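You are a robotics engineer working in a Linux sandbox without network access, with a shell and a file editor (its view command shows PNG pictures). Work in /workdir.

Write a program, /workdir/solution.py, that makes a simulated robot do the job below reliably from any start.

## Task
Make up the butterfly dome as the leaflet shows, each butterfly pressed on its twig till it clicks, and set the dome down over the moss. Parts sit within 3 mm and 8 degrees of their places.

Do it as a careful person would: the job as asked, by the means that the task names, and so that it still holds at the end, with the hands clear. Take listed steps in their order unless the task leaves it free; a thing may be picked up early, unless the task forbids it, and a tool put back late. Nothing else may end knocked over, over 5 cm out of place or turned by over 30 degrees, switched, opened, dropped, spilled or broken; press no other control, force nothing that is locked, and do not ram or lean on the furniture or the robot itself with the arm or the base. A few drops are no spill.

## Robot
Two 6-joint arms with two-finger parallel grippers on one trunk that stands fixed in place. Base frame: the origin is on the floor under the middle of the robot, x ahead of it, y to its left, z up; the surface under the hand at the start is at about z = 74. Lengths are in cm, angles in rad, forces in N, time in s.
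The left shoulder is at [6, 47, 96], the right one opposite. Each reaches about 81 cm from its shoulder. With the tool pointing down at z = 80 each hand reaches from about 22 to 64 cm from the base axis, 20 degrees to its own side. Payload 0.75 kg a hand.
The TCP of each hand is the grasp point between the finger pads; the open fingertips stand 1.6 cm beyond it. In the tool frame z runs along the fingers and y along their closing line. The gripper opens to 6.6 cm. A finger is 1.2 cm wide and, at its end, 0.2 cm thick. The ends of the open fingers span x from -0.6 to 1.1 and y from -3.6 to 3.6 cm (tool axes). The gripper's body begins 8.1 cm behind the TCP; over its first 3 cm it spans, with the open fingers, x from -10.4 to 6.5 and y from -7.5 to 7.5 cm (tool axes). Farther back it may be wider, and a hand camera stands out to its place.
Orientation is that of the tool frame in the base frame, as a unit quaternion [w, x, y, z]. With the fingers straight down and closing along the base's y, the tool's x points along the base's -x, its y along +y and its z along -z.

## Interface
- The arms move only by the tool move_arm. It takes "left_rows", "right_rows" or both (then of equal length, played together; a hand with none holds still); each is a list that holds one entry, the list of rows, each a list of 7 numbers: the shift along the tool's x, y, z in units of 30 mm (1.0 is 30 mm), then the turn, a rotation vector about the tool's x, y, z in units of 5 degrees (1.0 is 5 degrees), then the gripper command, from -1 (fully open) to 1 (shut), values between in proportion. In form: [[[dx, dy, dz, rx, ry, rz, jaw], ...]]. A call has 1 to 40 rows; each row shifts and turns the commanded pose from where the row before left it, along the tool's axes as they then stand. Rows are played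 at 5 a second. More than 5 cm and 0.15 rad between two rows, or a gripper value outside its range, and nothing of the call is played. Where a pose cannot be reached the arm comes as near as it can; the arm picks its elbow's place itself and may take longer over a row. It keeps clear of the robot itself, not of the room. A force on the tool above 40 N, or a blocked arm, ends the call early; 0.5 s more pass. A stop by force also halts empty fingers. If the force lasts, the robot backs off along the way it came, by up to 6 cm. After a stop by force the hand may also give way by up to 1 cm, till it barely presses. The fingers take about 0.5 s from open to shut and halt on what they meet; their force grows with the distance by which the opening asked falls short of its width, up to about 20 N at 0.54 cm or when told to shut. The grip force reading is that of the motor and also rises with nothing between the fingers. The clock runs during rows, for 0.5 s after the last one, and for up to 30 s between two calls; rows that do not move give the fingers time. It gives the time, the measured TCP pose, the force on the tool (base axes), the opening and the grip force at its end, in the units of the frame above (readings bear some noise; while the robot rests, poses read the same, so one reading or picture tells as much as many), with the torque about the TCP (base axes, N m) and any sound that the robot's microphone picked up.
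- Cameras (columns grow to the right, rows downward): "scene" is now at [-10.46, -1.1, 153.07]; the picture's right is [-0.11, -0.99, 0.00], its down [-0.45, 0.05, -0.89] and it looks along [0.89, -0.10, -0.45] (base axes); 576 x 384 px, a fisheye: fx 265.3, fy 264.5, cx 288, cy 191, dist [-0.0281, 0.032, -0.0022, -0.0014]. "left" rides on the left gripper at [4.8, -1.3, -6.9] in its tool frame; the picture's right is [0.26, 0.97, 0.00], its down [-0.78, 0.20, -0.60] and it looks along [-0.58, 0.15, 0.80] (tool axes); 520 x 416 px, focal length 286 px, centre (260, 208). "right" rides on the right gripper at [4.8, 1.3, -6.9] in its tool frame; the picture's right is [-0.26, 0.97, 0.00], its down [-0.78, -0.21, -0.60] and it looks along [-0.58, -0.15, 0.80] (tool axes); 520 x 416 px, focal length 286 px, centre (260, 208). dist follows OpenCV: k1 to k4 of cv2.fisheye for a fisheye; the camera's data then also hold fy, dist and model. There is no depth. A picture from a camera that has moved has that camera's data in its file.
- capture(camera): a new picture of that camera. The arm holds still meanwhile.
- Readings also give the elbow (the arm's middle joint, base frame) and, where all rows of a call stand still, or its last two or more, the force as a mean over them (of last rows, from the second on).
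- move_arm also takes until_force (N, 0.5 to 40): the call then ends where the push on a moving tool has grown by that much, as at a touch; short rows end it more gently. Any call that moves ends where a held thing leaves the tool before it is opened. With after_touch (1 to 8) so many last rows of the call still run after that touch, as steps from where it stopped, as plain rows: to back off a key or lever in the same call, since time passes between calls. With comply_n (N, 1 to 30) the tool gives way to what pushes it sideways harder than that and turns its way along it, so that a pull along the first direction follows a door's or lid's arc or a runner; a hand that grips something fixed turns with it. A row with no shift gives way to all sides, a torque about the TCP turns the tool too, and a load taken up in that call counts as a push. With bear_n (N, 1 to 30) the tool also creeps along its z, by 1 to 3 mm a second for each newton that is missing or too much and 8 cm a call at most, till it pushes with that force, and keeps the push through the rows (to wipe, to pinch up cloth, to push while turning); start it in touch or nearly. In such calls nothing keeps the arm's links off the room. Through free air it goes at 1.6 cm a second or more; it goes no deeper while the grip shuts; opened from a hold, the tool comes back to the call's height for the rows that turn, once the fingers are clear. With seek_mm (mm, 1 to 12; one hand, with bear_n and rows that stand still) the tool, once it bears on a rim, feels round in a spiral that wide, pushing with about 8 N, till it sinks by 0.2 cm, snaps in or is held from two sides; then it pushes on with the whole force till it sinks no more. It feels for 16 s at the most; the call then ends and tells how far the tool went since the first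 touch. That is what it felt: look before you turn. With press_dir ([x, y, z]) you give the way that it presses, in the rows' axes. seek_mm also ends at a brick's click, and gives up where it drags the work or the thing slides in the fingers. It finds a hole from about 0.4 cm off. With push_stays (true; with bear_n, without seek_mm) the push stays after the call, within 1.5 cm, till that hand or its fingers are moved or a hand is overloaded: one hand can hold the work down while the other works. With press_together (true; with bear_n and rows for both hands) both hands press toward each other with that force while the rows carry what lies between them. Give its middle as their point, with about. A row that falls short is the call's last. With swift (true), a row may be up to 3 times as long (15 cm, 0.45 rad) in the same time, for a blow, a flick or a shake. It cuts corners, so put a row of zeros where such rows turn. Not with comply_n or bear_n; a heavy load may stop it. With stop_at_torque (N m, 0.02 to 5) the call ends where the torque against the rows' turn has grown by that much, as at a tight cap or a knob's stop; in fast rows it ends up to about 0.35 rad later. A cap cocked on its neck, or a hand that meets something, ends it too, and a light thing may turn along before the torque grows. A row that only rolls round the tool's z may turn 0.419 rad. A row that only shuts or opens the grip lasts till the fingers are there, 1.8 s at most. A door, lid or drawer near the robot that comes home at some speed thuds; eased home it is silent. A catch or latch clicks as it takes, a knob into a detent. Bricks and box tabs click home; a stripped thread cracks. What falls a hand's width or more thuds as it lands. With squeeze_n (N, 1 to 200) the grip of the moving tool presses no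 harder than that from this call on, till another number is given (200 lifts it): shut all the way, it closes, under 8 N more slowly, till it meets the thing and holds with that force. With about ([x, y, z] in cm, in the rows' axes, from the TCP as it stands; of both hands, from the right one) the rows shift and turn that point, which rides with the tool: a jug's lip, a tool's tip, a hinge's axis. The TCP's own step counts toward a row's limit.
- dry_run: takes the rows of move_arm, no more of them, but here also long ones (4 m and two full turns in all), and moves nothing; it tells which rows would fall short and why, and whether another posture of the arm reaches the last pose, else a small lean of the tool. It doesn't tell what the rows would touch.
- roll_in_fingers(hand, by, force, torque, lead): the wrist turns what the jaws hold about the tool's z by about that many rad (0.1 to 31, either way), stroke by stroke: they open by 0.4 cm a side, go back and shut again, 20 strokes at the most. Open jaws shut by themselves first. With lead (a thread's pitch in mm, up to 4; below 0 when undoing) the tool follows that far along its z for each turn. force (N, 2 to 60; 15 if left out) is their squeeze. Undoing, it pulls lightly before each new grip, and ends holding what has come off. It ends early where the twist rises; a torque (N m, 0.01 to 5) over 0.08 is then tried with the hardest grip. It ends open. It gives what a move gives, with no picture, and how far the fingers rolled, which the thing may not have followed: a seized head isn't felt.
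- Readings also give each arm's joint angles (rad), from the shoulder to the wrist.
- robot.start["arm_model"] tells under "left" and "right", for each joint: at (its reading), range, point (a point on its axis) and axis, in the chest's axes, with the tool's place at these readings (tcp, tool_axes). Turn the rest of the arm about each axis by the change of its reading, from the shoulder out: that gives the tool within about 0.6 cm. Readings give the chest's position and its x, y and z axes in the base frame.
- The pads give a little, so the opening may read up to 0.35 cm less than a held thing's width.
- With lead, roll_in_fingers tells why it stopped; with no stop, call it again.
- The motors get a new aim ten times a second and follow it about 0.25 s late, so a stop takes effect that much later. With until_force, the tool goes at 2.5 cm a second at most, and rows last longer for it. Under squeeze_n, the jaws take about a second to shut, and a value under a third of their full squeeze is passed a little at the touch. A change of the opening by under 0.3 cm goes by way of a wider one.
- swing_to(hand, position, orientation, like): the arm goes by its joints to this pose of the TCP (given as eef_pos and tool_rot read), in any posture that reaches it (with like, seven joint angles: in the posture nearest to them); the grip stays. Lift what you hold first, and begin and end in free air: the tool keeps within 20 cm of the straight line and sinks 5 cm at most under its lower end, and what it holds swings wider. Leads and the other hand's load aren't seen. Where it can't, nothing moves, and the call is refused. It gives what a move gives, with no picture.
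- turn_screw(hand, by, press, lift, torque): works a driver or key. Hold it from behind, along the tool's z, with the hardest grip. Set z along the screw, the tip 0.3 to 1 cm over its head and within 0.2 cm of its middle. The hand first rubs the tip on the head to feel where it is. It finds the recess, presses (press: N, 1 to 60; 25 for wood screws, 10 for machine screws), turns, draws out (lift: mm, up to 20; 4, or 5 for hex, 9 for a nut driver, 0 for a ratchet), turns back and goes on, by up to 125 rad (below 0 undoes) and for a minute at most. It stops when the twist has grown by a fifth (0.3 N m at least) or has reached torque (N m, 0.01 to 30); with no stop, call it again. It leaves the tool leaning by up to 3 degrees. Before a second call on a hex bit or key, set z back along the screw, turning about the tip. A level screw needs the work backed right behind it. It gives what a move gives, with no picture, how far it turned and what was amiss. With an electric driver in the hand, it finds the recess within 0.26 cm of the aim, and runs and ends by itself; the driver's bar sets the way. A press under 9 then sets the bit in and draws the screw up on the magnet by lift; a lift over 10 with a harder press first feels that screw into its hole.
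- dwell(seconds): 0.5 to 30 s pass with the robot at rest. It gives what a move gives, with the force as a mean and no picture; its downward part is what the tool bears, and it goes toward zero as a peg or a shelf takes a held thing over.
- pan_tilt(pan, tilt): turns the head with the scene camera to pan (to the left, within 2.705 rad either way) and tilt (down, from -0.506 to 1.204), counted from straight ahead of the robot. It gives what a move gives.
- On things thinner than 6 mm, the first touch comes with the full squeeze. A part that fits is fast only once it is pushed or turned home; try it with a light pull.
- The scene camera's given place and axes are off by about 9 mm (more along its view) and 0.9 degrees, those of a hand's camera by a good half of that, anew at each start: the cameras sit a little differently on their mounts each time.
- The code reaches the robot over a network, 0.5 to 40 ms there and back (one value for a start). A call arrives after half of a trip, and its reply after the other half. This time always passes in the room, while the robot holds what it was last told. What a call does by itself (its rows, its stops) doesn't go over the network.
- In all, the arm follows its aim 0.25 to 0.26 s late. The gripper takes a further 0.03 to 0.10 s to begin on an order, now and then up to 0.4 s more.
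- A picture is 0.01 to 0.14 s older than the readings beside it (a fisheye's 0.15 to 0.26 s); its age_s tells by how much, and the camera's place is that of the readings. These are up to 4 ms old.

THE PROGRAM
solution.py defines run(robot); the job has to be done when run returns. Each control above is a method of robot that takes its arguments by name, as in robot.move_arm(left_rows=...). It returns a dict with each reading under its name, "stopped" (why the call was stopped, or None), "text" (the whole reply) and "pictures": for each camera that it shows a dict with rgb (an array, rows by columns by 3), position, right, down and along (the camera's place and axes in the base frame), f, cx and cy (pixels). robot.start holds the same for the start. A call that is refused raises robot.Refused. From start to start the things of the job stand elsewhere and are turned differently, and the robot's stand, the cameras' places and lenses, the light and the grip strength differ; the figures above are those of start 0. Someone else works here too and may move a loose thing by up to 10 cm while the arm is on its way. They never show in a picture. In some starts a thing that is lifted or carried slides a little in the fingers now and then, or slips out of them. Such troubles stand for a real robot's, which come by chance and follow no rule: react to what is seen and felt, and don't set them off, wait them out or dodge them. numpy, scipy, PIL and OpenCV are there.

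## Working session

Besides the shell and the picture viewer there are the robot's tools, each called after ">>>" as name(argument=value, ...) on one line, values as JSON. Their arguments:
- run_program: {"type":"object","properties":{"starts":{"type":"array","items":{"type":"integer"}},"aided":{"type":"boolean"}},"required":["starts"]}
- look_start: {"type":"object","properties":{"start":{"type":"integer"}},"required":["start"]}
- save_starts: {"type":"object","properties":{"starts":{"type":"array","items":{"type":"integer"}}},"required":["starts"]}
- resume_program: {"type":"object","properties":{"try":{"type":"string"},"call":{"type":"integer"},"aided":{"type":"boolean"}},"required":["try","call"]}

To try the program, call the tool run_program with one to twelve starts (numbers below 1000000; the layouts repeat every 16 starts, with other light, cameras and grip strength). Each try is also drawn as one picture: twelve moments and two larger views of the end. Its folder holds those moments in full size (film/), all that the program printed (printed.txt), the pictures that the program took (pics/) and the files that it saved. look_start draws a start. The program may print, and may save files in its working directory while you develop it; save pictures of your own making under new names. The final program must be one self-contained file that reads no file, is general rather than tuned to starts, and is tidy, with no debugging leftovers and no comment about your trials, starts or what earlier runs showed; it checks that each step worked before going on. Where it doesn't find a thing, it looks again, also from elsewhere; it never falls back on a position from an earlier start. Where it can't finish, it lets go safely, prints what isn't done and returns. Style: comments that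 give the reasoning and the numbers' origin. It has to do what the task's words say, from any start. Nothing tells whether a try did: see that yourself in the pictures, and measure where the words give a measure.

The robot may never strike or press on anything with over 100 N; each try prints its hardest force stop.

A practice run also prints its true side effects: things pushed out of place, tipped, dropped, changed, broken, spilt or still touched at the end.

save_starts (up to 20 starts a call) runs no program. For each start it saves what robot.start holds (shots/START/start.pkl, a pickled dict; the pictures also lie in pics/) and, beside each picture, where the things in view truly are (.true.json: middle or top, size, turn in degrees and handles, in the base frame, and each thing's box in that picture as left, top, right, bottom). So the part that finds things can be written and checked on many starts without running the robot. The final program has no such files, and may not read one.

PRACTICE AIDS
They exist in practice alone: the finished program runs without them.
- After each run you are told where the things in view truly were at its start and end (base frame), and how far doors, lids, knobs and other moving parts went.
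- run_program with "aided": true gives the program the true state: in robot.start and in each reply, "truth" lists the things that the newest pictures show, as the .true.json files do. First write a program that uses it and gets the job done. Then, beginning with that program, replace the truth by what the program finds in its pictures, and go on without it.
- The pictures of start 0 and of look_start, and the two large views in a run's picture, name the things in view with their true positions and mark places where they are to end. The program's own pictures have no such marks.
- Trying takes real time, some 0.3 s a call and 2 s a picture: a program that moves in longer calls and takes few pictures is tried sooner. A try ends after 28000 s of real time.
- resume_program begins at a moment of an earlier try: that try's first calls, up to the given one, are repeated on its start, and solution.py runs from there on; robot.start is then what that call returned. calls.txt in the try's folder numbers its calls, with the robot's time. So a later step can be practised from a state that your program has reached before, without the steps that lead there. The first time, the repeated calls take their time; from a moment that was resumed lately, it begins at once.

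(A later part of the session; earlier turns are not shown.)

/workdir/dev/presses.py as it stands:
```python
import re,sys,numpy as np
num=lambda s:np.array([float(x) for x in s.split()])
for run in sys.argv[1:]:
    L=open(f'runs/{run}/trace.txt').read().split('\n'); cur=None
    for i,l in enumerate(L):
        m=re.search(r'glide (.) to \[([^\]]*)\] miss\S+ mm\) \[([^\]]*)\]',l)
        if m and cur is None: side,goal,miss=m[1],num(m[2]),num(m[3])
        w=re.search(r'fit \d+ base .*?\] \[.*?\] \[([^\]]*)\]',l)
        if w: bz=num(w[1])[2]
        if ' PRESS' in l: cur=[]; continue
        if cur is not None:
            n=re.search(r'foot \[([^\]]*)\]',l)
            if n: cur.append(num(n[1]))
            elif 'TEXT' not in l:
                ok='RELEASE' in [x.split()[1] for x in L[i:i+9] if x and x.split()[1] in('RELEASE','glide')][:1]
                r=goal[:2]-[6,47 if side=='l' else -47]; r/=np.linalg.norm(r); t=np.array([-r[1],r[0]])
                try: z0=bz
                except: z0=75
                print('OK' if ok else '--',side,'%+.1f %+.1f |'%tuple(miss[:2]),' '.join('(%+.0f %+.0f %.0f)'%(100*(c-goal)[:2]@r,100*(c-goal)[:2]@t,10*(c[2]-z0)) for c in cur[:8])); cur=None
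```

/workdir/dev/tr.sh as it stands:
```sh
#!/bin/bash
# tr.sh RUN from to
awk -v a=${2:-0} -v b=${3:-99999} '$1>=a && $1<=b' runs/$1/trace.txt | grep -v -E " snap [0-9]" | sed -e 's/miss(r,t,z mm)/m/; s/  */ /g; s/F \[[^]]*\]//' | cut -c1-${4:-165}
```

View /workdir/tmp/show.png

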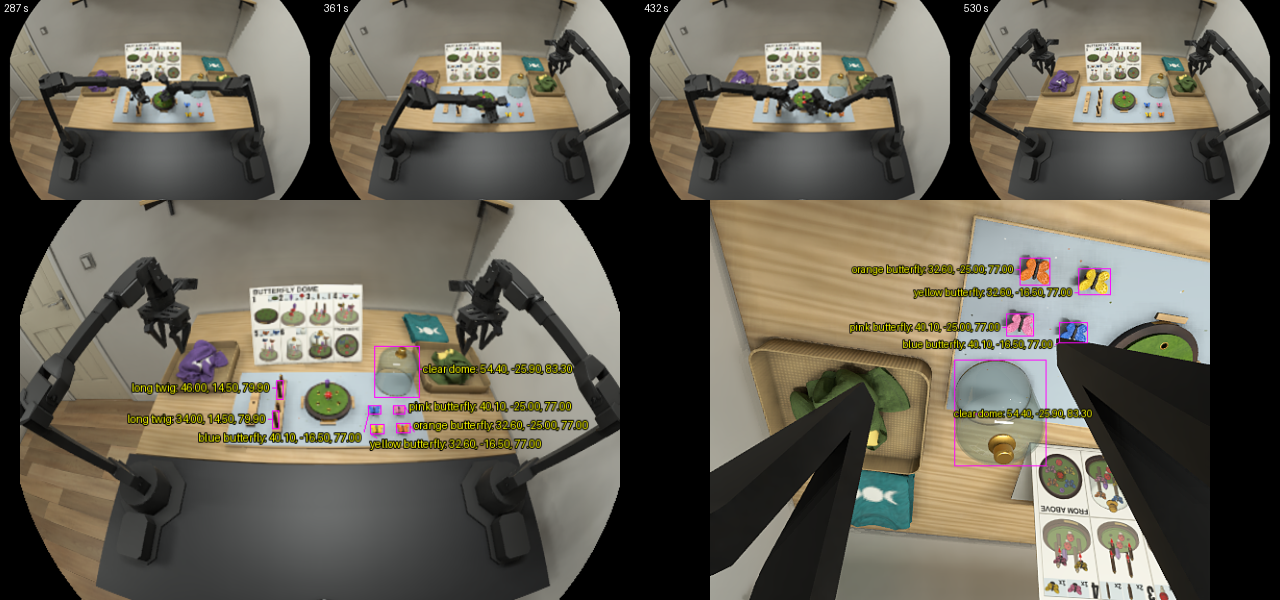

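```bash
cd /workdir && grep -E "PLAN|CHECK|FAILED|TEXT|SEARCH|found|FORGET" runs/021_start11/trace.txt | sed 's/  */ /g' | cut -c1-150 | sed -n '14,44p'; dev/tr.sh 021_start11 360 470 150 | grep -E "WATCH|travel|PRESS|fit [0-9]* base \[[^]]* [0-9]" | head -20; python3 dev/presses.py 021_start11 | sed -n '3,9p'
```

```text
175 SEARCH [16, 17, 18, 19, 20, 21] missing [] 1s
175 found short twig [44.86 4.84 74.73] lean 0.1 yaw 10
179 PLAN crystal in the rear hole from [ 29.34 -10.93 76.18] 0.88 right [ 29.39 -10.92 77.46] tilt 30 head -167 crystal 0.1s
382 FAILED the crystal won't go home
447 CHECK crystal in the rear hole True [ 0.14 -0.05 -0.09] lean 0.7 yaw 179
458 PLAN toadstool in the middle hole from [60.12 -4.01 77.77] 0.66 right [60.02 -4.07 78.12] tilt 35 head 28 toadstoo 0.1s
458 PLAN toadstool in the middle hole from [61.27 5.13 77.8 ] 0.31 left [61.17 5.49 78.06] tilt 55 head -75 toadstoo 0.1s
690 FAILED the toadstool won't go home
870 FAILED the toadstool won't go home
900 FORGET toadstool
935 SEARCH [147, 148, 149] missing [] 1s
935 found toadstool [ 36.77 -18.68 74.4 ] lean 0.0 yaw 1
935 PLAN toadstool in the middle hole from [61.27 5.13 77.8 ] 0.30 left [61.16 5.54 78.03] tilt 60 head -75 toadstoo 0.2s
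935 PLAN toadstool in the middle hole from [ 36.77 -18.68 77.82] 0.81 right [ 36.75 -18.68 78.19] tilt 25 head -179 toadstoo 0.4s
948 FAILED the toadstool isn't where it was
954 FORGET toadstool
977 SEARCH [152, 153, 154] missing [] 1s
977 found toadstool [ 35.62 -12.44 78.52] lean 163.5 yaw -24
977 PLAN toadstool in the middle hole from [61.27 5.13 77.8 ] 0.30 left [61.16 5.54 78.03] tilt 60 head -75 toadstoo 0.2s
977 PLAN toadstool in the middle hole from [ 36.2 -13.22 75.24] 0.04 right [ 36.3 -13.36 76.37] tilt 48 head 127 stopover 3.8s
1166 FAILED the toadstool won't go home
1305 FAILED the toadstool won't go home
1344 FORGET toadstool
1373 SEARCH [217, 218, 219] missing [] 1s
1373 found toadstool [48.07 17.94 74.6 ] lean 0.0 yaw -1
1373 PLAN toadstool in the middle hole from [ 36.2 -13.22 75.24] 0.05 right [ 36.3 -13.36 76.37] tilt 48 head 127 stopover 3.4s
1373 PLAN toadstool in the middle hole from [48.07 17.94 78.02] 0.60 left [47.75 18.13 78.29] tilt 55 head -31 toadstoo 0.2s
1549 FAILED the toadstool won't go home
1685 FAILED the toadstool won't go home
1730 FORGET toadstool
1756 SEARCH [282, 283, 284] missing [] 1s
360 fit 55 base [0.06 0.8 ] [126 369] [ 49.64 -11.13 76.82] lean 0.0 yaw 1 moved [ 0. 0.01 -0. ] 
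360 WATCH offset [0.28 0.3 3.21] lean 0.8
365 fit 59 base [0.05 0.8 ] [229 365] [ 49.63 -11.13 76.82] lean 0.0 yaw 1 moved [-0.01 0. -0. ] 
365 WATCH offset [0.07 0.06 2.19] lean 0.1
370 PRESS call 218
393 travel left [ 33.4 35.37 111.82] tilt -3 head -23 miss [-0.07 -0.1 -0.07] q [-0.4 -0.15 1.55 0. 1.8 0. ] call 232
404 travel right [ 54.24 -11.01 82.93] tilt 41 head 1 miss [-0.01 0.16 0.27] q [ 0.8 0.74 1.39 -0.89 0.66 1.39] call 234
404 POST_WATCHER call 234
414 travel left [53.77 3. 86.79] tilt 40 head -90 miss [ 0. 0.09 -0.01] q [-0.58 0.95 0.85 -0.68 1.03 1.26] call 236
414 fit 64 base [0.6 0.69] [109 307] [ 49.53 -11.34 76.82] lean 0.0 yaw -2 moved [-0.1 -0.21 -0. ] 
414 WATCH offset [0.03 0.55 3.58] lean 0.4
420 fit 68 base [0.37 0.63] [158 302] [ 49.53 -11.34 76.82] lean 0.0 yaw -2 moved [-0.01 -0. -0. ] 
420 WATCH offset [0. 0.04 2.05] lean 0.3
425 PRESS call 249
439 fit 72 base [0.51 0.37] [252 229] [ 49.39 -11.5 76.82] lean 0.0 yaw 1 moved [-0.14 -0.16 -0. ] 
439 WATCH offset [ 0.09 0.03 -0.19] lean 1.8
447 fit 76 base [0.43 0.64] [285 173] [ 49.34 -11.44 76.82] lean 0.0 yaw 1 moved [-0.18 -0.11 -0. ] 
458 travel right [ 46.33 -34.9 110.38] tilt 12 head 27 miss [-0.06 0. -0.24] q [ 0.27 0.08 1.34 0.04 1.52 -0.2 ] call 273
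469 travel left [ 33.4 35.37 111.82] tilt -3 head -23 miss [-0.02 0.07 -0.06] q [-0.4 -0.15 1.55 0. 1.8 0. ] call 276
-- r -0.4 +0.6 | (-4 +5 3) (-2 +3 1) (+8 +3 0) (+15 +3 0) (+22 +1 0) (+35 +2 -0) (+45 +3 -1)
-- r -0.2 -0.1 | (-0 -2 5) (+1 -1 3) (-0 -2 0) (+7 -3 -1) (+16 -4 -1) (+25 -7 -1) (+31 -9 -1)
-- r +0.1 -0.2 | (+3 -6 6) (+5 -1 4) (+9 -8 2) (+21 -10 1) (+27 -12 -0) (+38 -14 -0) (+42 -14 -0) (+44 -13 -0)
-- r -0.3 -0.7 | (-6 -4 3) (-13 +3 0) (-7 +3 0) (+5 +5 0) (+19 +6 0) (+29 +5 0) (+41 +3 -0)
-- r +0.5 -0.3 | (-3 +3 4) (-2 +2 2) (+2 +1 1) (+9 +3 1) (+19 +6 1) (+26 +5 0) (+37 +3 0)
OK r +0.5 +0.5 | (-9 +5 3) (-6 +3 0) (-3 +5 -1) (+1 +5 -4) (-4 +8 -7) (-5 +7 -9) (-3 +6 -11) (-2 +3 -13)
-- r -0.5 -0.1 | (+3 +5 5) (+15 +10 5) (+23 +9 4) (+13 +8 1) (+19 +5 0) (+20 +3 0)
```

```bash
cd /workdir; ls; wc -l src/*.py dev/*.py
```

```text
dev
pics
runs
shots
solution.py
src
start0
tmp
trace.txt
   111 src/a_head.py
    31 src/b0_solid.py
   120 src/b1_kit.py
   199 src/c_vision.py
   218 src/d_arm.py
   128 src/e_space.py
   174 src/f_look.py
   115 src/g_find.py
   136 src/h0_plan.py
   196 src/h1_work.py
   154 src/i_job.py
    36 dev/ba0.py
    28 dev/ba1.py
    69 dev/debug.py
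    26 dev/e1.py
    28 dev/e10.py
    42 dev/e11.py
    44 dev/e12.py
     7 dev/e13.py
    24 dev/e2.py
    22 dev/e3.py
    12 dev/e4.py
    26 dev/e5.py
    34 dev/e6.py
    39 dev/e7.py
    30 dev/e8.py
    23 dev/e9.py
     9 dev/ed.py
     4 dev/fake.py
    70 dev/lib0.py
    82 dev/lib1.py
    14 dev/load.py
     9 dev/mont.py
    27 dev/plans.py
    19 dev/presses.py
    22 dev/rings0.py
    18 dev/search.py
    41 dev/shape2.py
    54 dev/shapefit.py
    17 dev/show.py
  2458 total
```

```bash
cd /workdir; cat src/a_head.py src/b0_solid.py src/b1_kit.py
```

```text
"""Make up the butterfly dome as its leaflet shows.

Leaflet: (2) the crystal into the rear hole, the toadstools into the middle and the front one;
(3) the long twigs into the rear pair of holes, the short ones into the front pair; (4) yellow
and pink onto the short twigs; (5) blue and orange onto the long ones, all heads to the rear;
(6) the dome over the moss.

The arms are read a centimetre and some degrees wrong, and the pegs need a millimetre. So each arm
is first calibrated on the base, and each part is then placed by eye: its outline and that of its
place are fitted in the same pictures, one by the carrying hand and one, from the side, by the other.

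Lengths are in cm and angles in rad. A pose is a 4 x 4 matrix, in the base frame unless said otherwise.
"""
import collections
import contextlib
import itertools

import cv2
import numpy as np
from scipy.optimize import least_squares
from scipy.spatial import ConvexHull
from scipy.spatial.transform import Rotation

DEG = np.pi / 180
UP = np.array([0.0, 0.0, 1.0])


class Failed(Exception):
    """A step did not work; the message says how."""


class Unseen(Failed):
    """A hand has nowhere to look at a place from."""


# ---------------------------------------------------------------- poses

def rot(vector):
    return Rotation.from_rotvec(vector).as_matrix()


def rotvec(matrix):
    return Rotation.from_matrix(matrix).as_rotvec()


def about(axis, angle):
    """Rotation matrices about coordinate axis 0, 1 or 2, for one angle or an array of them."""
    cos, sin = np.cos(angle), np.sin(angle)
    i, j = (axis + 1) % 3, (axis + 2) % 3
    matrix = np.zeros(np.shape(angle) + (3, 3))
    matrix[..., axis, axis] = 1
    matrix[..., i, i], matrix[..., i, j], matrix[..., j, i], matrix[..., j, j] = cos, -sin, sin, cos
    return matrix


def make_pose(position, rotation=np.eye(3)):
    position = np.asarray(position, float)
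    pose = np.zeros(np.broadcast_shapes(position.shape[:-1], rotation.shape[:-2]) + (4, 4))
    pose[..., :3, :3], pose[..., :3, 3], pose[..., 3, 3] = rotation, position, 1
    return pose


def shifted(pose, shift):
    return make_pose(shift) @ pose


def turned(pose, rotation, pivot):
    return make_pose(pivot - rotation @ pivot, rotation) @ pose


def apply(pose, points):
    """Rows of points, carried by one pose or by each of a stack of poses."""
    points = np.asarray(points, float)
    if points.ndim == 1:
        return pose[..., :3, :3] @ points + pose[..., :3, 3]
    return points @ np.swapaxes(pose[..., :3, :3], -1, -2) + pose[..., None, :3, 3]


def length(vectors):
    return np.sqrt(np.sum(np.square(vectors), axis=-1))


def unit(vectors):
    return vectors / np.maximum(length(vectors), 1e-9)[..., None]


def wrap(angle, period=2 * np.pi):
    return (angle + period / 2) % period - period / 2


def lean_of(pose):
    """The angle between a pose's z and the vertical."""
    return np.arccos(np.clip(pose[..., 2, 2], -1, 1))


def swing(a, b):
    """The shortest rotation that takes unit vector a to b."""
    axis = np.cross(a, b)
    if length(axis) < 1e-6:
        axis = np.cross(a, np.eye(3)[np.argmin(np.abs(a))])
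    return rot(unit(axis) * np.arccos(np.clip(a @ b, -1, 1)))


def yaw_of(pose):
    """The heading of a pose's x, once the pose is set upright."""
    x = swing(pose[:3, 2], UP) @ pose[:3, 0]
    return np.arctan2(x[1], x[0])


inverse = np.linalg.inv


# ---------------------------------------------------------------- shapes

class Solid:
    """A convex piece of a thing, of one colour."""

    def __init__(self, colour, corners):
        self.colour = colour
        self.corners = np.array(corners, float)
        self.planes = np.unique(ConvexHull(self.corners).equations.round(4), axis=0)
        self.middle = (self.corners.min(0) + self.corners.max(0)) / 2
        self.radius = length(self.corners - self.middle).max()

    def hides(self, eye, points):
        """Which points lie in or behind this solid, seen from the eye."""
        hidden = length(np.cross(unit(points - eye), self.middle - eye)) < self.radius
        if hidden.any():
            start = self.planes[:, :3] @ eye + self.planes[:, 3]
            rate = (points[hidden] - eye) @ self.planes[:, :3].T + 1e-12
            crossing = -start / rate
            enter = np.max(np.where(rate < 0, crossing, 0), axis=1)
            leave = np.min(np.where(rate > 0, crossing, 1), axis=1)
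            hidden[hidden] = enter < np.minimum(leave, 1)
        return hidden


def lathe(colour, profile, sides=24, at=(0, 0)):
    """A solid of revolution about z from (radius, height) pairs."""
    angles = np.arange(sides) * 2 * np.pi / sides
    return Solid(colour, [(at[0] + r * np.cos(a), at[1] + r * np.sin(a), z) for r, z in profile for a in angles])



def block(radius, bottom, top, half=(0, 0), at=(0, 0)):
    """What the hands keep out of: an upright cylinder or, with `half` its half sides, a rounded box."""
    return np.array([*at, (bottom + top) / 2, *half, (top - bottom) / 2, radius])


def block_gap(shape, points):
    """How far points, given in the block's frame, lie outside it (negative: inside)."""
    beyond = np.abs(points - shape[:3]) - shape[3:6]
    side = length(np.maximum(beyond[..., :2], 0)) - shape[6]
    return np.where((side > 0) & (beyond[..., 2] > 0), np.hypot(side, beyond[..., 2]), np.maximum(side, beyond[..., 2]))


def block_solid(shape):
    turns = (np.arange(16) + 0.5) * np.pi / 8
    round_ = np.stack([np.cos(turns), np.sin(turns)], axis=1)
    return Solid("", [shape[:3] + [x, y, z] for x, y in round_ * shape[6] + np.sign(round_) * shape[3:5]
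                      for z in (-shape[5], shape[5])])


# ---------------------------------------------------------------- the kit
# Its sizes were measured by fitting outlines to close pictures. A part's origin is the middle
# of its foot and its z points up. The base's origin is the middle of the moss's top, x to the rear.

TABLE_Z = 74.0  # given with the task
BOARD, TABLE, PLINTH = -2.4, -3.5, -0.8  # their tops, from the top of the moss
BOARD_AT, BOARD_HALF = np.array([-1.0, 0.0]), np.array([16.0, 33.0])
HOLES = {"rear": (5.0, 0), "middle": (-0.2, 0), "front": (-4.7, 0), "rear left": (2.5, 3.1),
         "rear right": (2.5, -3.1), "front left": (-2.1, 3.4), "front right": (-2.1, -3.4)}
PEG, PIN = 1.2, 0.8  # how deep a peg goes into its hole, and a twig's pin into its butterfly


class Kind:
    """A sort of thing: its looks, its bulk, where it is gripped and how it can rest.

    `grips` holds (height, width, headings, liking), with the tool's headings that put the pads on good faces.
    `rests` holds (lean, spin): it rests spun about its z and then leant about y. All these angles are degrees.
    """

    def __init__(self, name, colour, solids, blocks, grips=(), rests=((0, 0),), symmetry=0):
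        self.name, self.colour, self.solids, self.blocks, self.grips = name, colour, solids, blocks, grips
        self.rests = [about(1, lean * DEG) @ about(2, spin * DEG) for lean, spin in rests]
        self.symmetry = symmetry  # the turn after which it looks the same, 0 if it is round
        self.corners = np.concatenate([solid.corners for solid in solids])
        self.patch = np.concatenate([solid.corners for solid in solids if solid.colour == colour])
        self.mark = (self.patch.min(0) + self.patch.max(0)) / 2  # the middle of its main colour


ALL_ROUND = range(0, 360, 10)


def twig(name, height):
    top = height - PIN
    solids = [lathe("bark", [(0.4, 0), (0.4, PEG)]), lathe("bark", [(0.655, PEG), (0.655, top)]),
              lathe("brass", [(0.32, top), (0.32, height - 0.18), (0.18, height)])]
    grips = [(top - down, 1.3, ALL_ROUND, liking) for down, liking in ((0.9, 0.9), (1.8, 1))]
    return Kind(name, "bark", solids, [block(0.66, 0, height)], grips, ((0, 0), (90, 0)))


def butterfly(colour):
    """The head points along x. The wings are egg-shaped plates, 0.36 thick, that rise by 0.24 rad."""
    turn = np.arange(24) * np.pi / 12
    solids = [lathe("black", [(0.72, 0), (0.72, 0.98)]),
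              Solid("black", [(x, r * np.cos(a), 1.42 + r * np.sin(a))
                              for x, r in ((-1.05, 0.1), (0.3, 0.23), (1.0, 0.13)) for a in turn[::3]])]
    for middle, long, wide, heading, egg in (((0.587, 1.157), 1.027, 0.667, 0.87, 0),
                                             ((-0.694, 0.832), 0.754, 0.623, 2.424, 0.27)):
        edge = np.stack([long * np.cos(turn), wide * np.sin(turn) * (1 + egg * np.cos(turn))], axis=1)
        edge = edge @ about(2, heading)[:2, :2].T + middle
        solids += [Solid(colour, [(x, side * (y - 0.043 * face), 1.065 + 0.244 * y + 0.175 * face)
                                  for x, y in edge for face in (-1, 1)]) for side in (-1, 1)]
    # From a fore wing to the opposite hind wing the grip passes over the socket, so a push doesn't tip it.
    grips = [(1.3, 4.1, (33, -33, 147, -147), 1)]
    blocks = [block(0.72, 0, 1), block(0.6, 0.9, 1.8, (0.85, 1.45), (0.05, 0))]
    rests = (0, 0), (55, 0), (55, 180), (50, 105), (50, -105), (180, 0)
    return Kind(colour + " butterfly", colour, solids, blocks, grips, rests, 360)


BASE = Kind("base", "moss",
            [lathe("moss", [(6.555, PLINTH), (6.555, -0.02)], 96)]
            + [lathe("hole", [(0.615, -0.015), (0.615, -0.005)], at=hole) for hole in HOLES.values()],
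            [block(7.85, TABLE, PLINTH), block(6.6, TABLE, 0)])
CRYSTAL = Kind("crystal", "purple",
               [lathe("purple", [(0.4, 0), (0.4, PEG)]), lathe("purple", [(0.79, PEG), (0.925, 4.06), (0, 5.4)], 6)],
               [block(0.93, 0, 5.4)], [(3.2, 1.6, range(0, 360, 60), 1), (3.2, 1.8, range(30, 360, 60), 0.6), (3.2, 1.7, range(15, 360, 30), 0.5)],
               ((0, 0), (87, 30)), 60)
TOADSTOOL = Kind("toadstool", "red",
                 [lathe("cream", [(0.4, 0), (0.4, 1.28)]), lathe("cream", [(0.68, 1.28), (0.51, 2.57)]),
                  lathe("red", [(1.13, 2.57), (1.2, 2.77), (1.22, 3.3), (1.04, 3.7), (0.77, 4.0), (0.25, 4.27)])],
                 [block(0.68, 0, 2.5), block(1.22, 2.5, 3.7), block(0.9, 3.7, 4.2)],
                 [(3.0, 2.4, ALL_ROUND, 1)], ((0, 0), (77, 0), (94, 0), (135, 0), (180, 0)))
LONG_TWIG, SHORT_TWIG = twig("long twig", 9.4), twig("short twig", 6.0)
YELLOW, PINK, BLUE, ORANGE = (butterfly(colour) for colour in ("yellow", "pink", "blue", "orange"))
# Of the dome only the brass shows well: the band round its rim, and its knob.
DOME = Kind("dome", "brass",
            [lathe("band", [(7.1, 0), (7.1, 0.4)], 96), lathe("brass", [(1.97, 13.77), (1.97, 13.94), (0.67, 14.17)]),
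             lathe("brass", [(0.67, 13.9), (0.67, 14.75)]),
             lathe("brass", [(1.1, 14.75), (1.385, 15.05), (1.385, 16.2), (1.1, 16.5)])],
            [block(7.1, 0, 11.5), block(6.4, 11.5, 13), block(4.5, 13, 14), block(1.4, 14, 16.5)],
            [(15.6, 2.8, ALL_ROUND, 1)])
# The band shows only from the side, not through the glass or from over 45 degrees: as if this cone hid it.
GLASS = lathe("", [(6.5, 0.6), (10.5, 3.6)])
# In the base's frame: the two racks and four studs, the cleats round the base, the board and the table.
HOLDERS = [block(0.3, BOARD, -1.1, (11.7, 1.2), (-1.5, 16)), block(0.3, BOARD, -1.1, (9, 1.2), (-2, 25))]
HOLDERS += [block(0.7, BOARD, -1.4, at=(x, y)) for x in (-12, -4.5) for y in (-15, -23.5)]
CLEATS = block(1, BOARD, -1.6, (8.2, 8.2))
GROUND = [block(0.1, -50, BOARD, BOARD_HALF, BOARD_AT), block(200, -50, TABLE)]
# Behind the board the leaflet leans back, 27 high; beside the board are baskets, 10 high.
SURROUNDINGS = [block(1, -50, 7, (10, 60), (31, 0)), block(1, -50, 24, (10, 60), (35, 0)),
                block(1, -50, 6, (12, 12), (18, 51)), block(1, -50, 6, (12, 12), (18, -51))]


class Thing:
    def __init__(self, kind, pose):
        self.kind, self.pose = kind, pose

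    @property
    def mark(self):
        return apply(self.pose, self.kind.mark)
```

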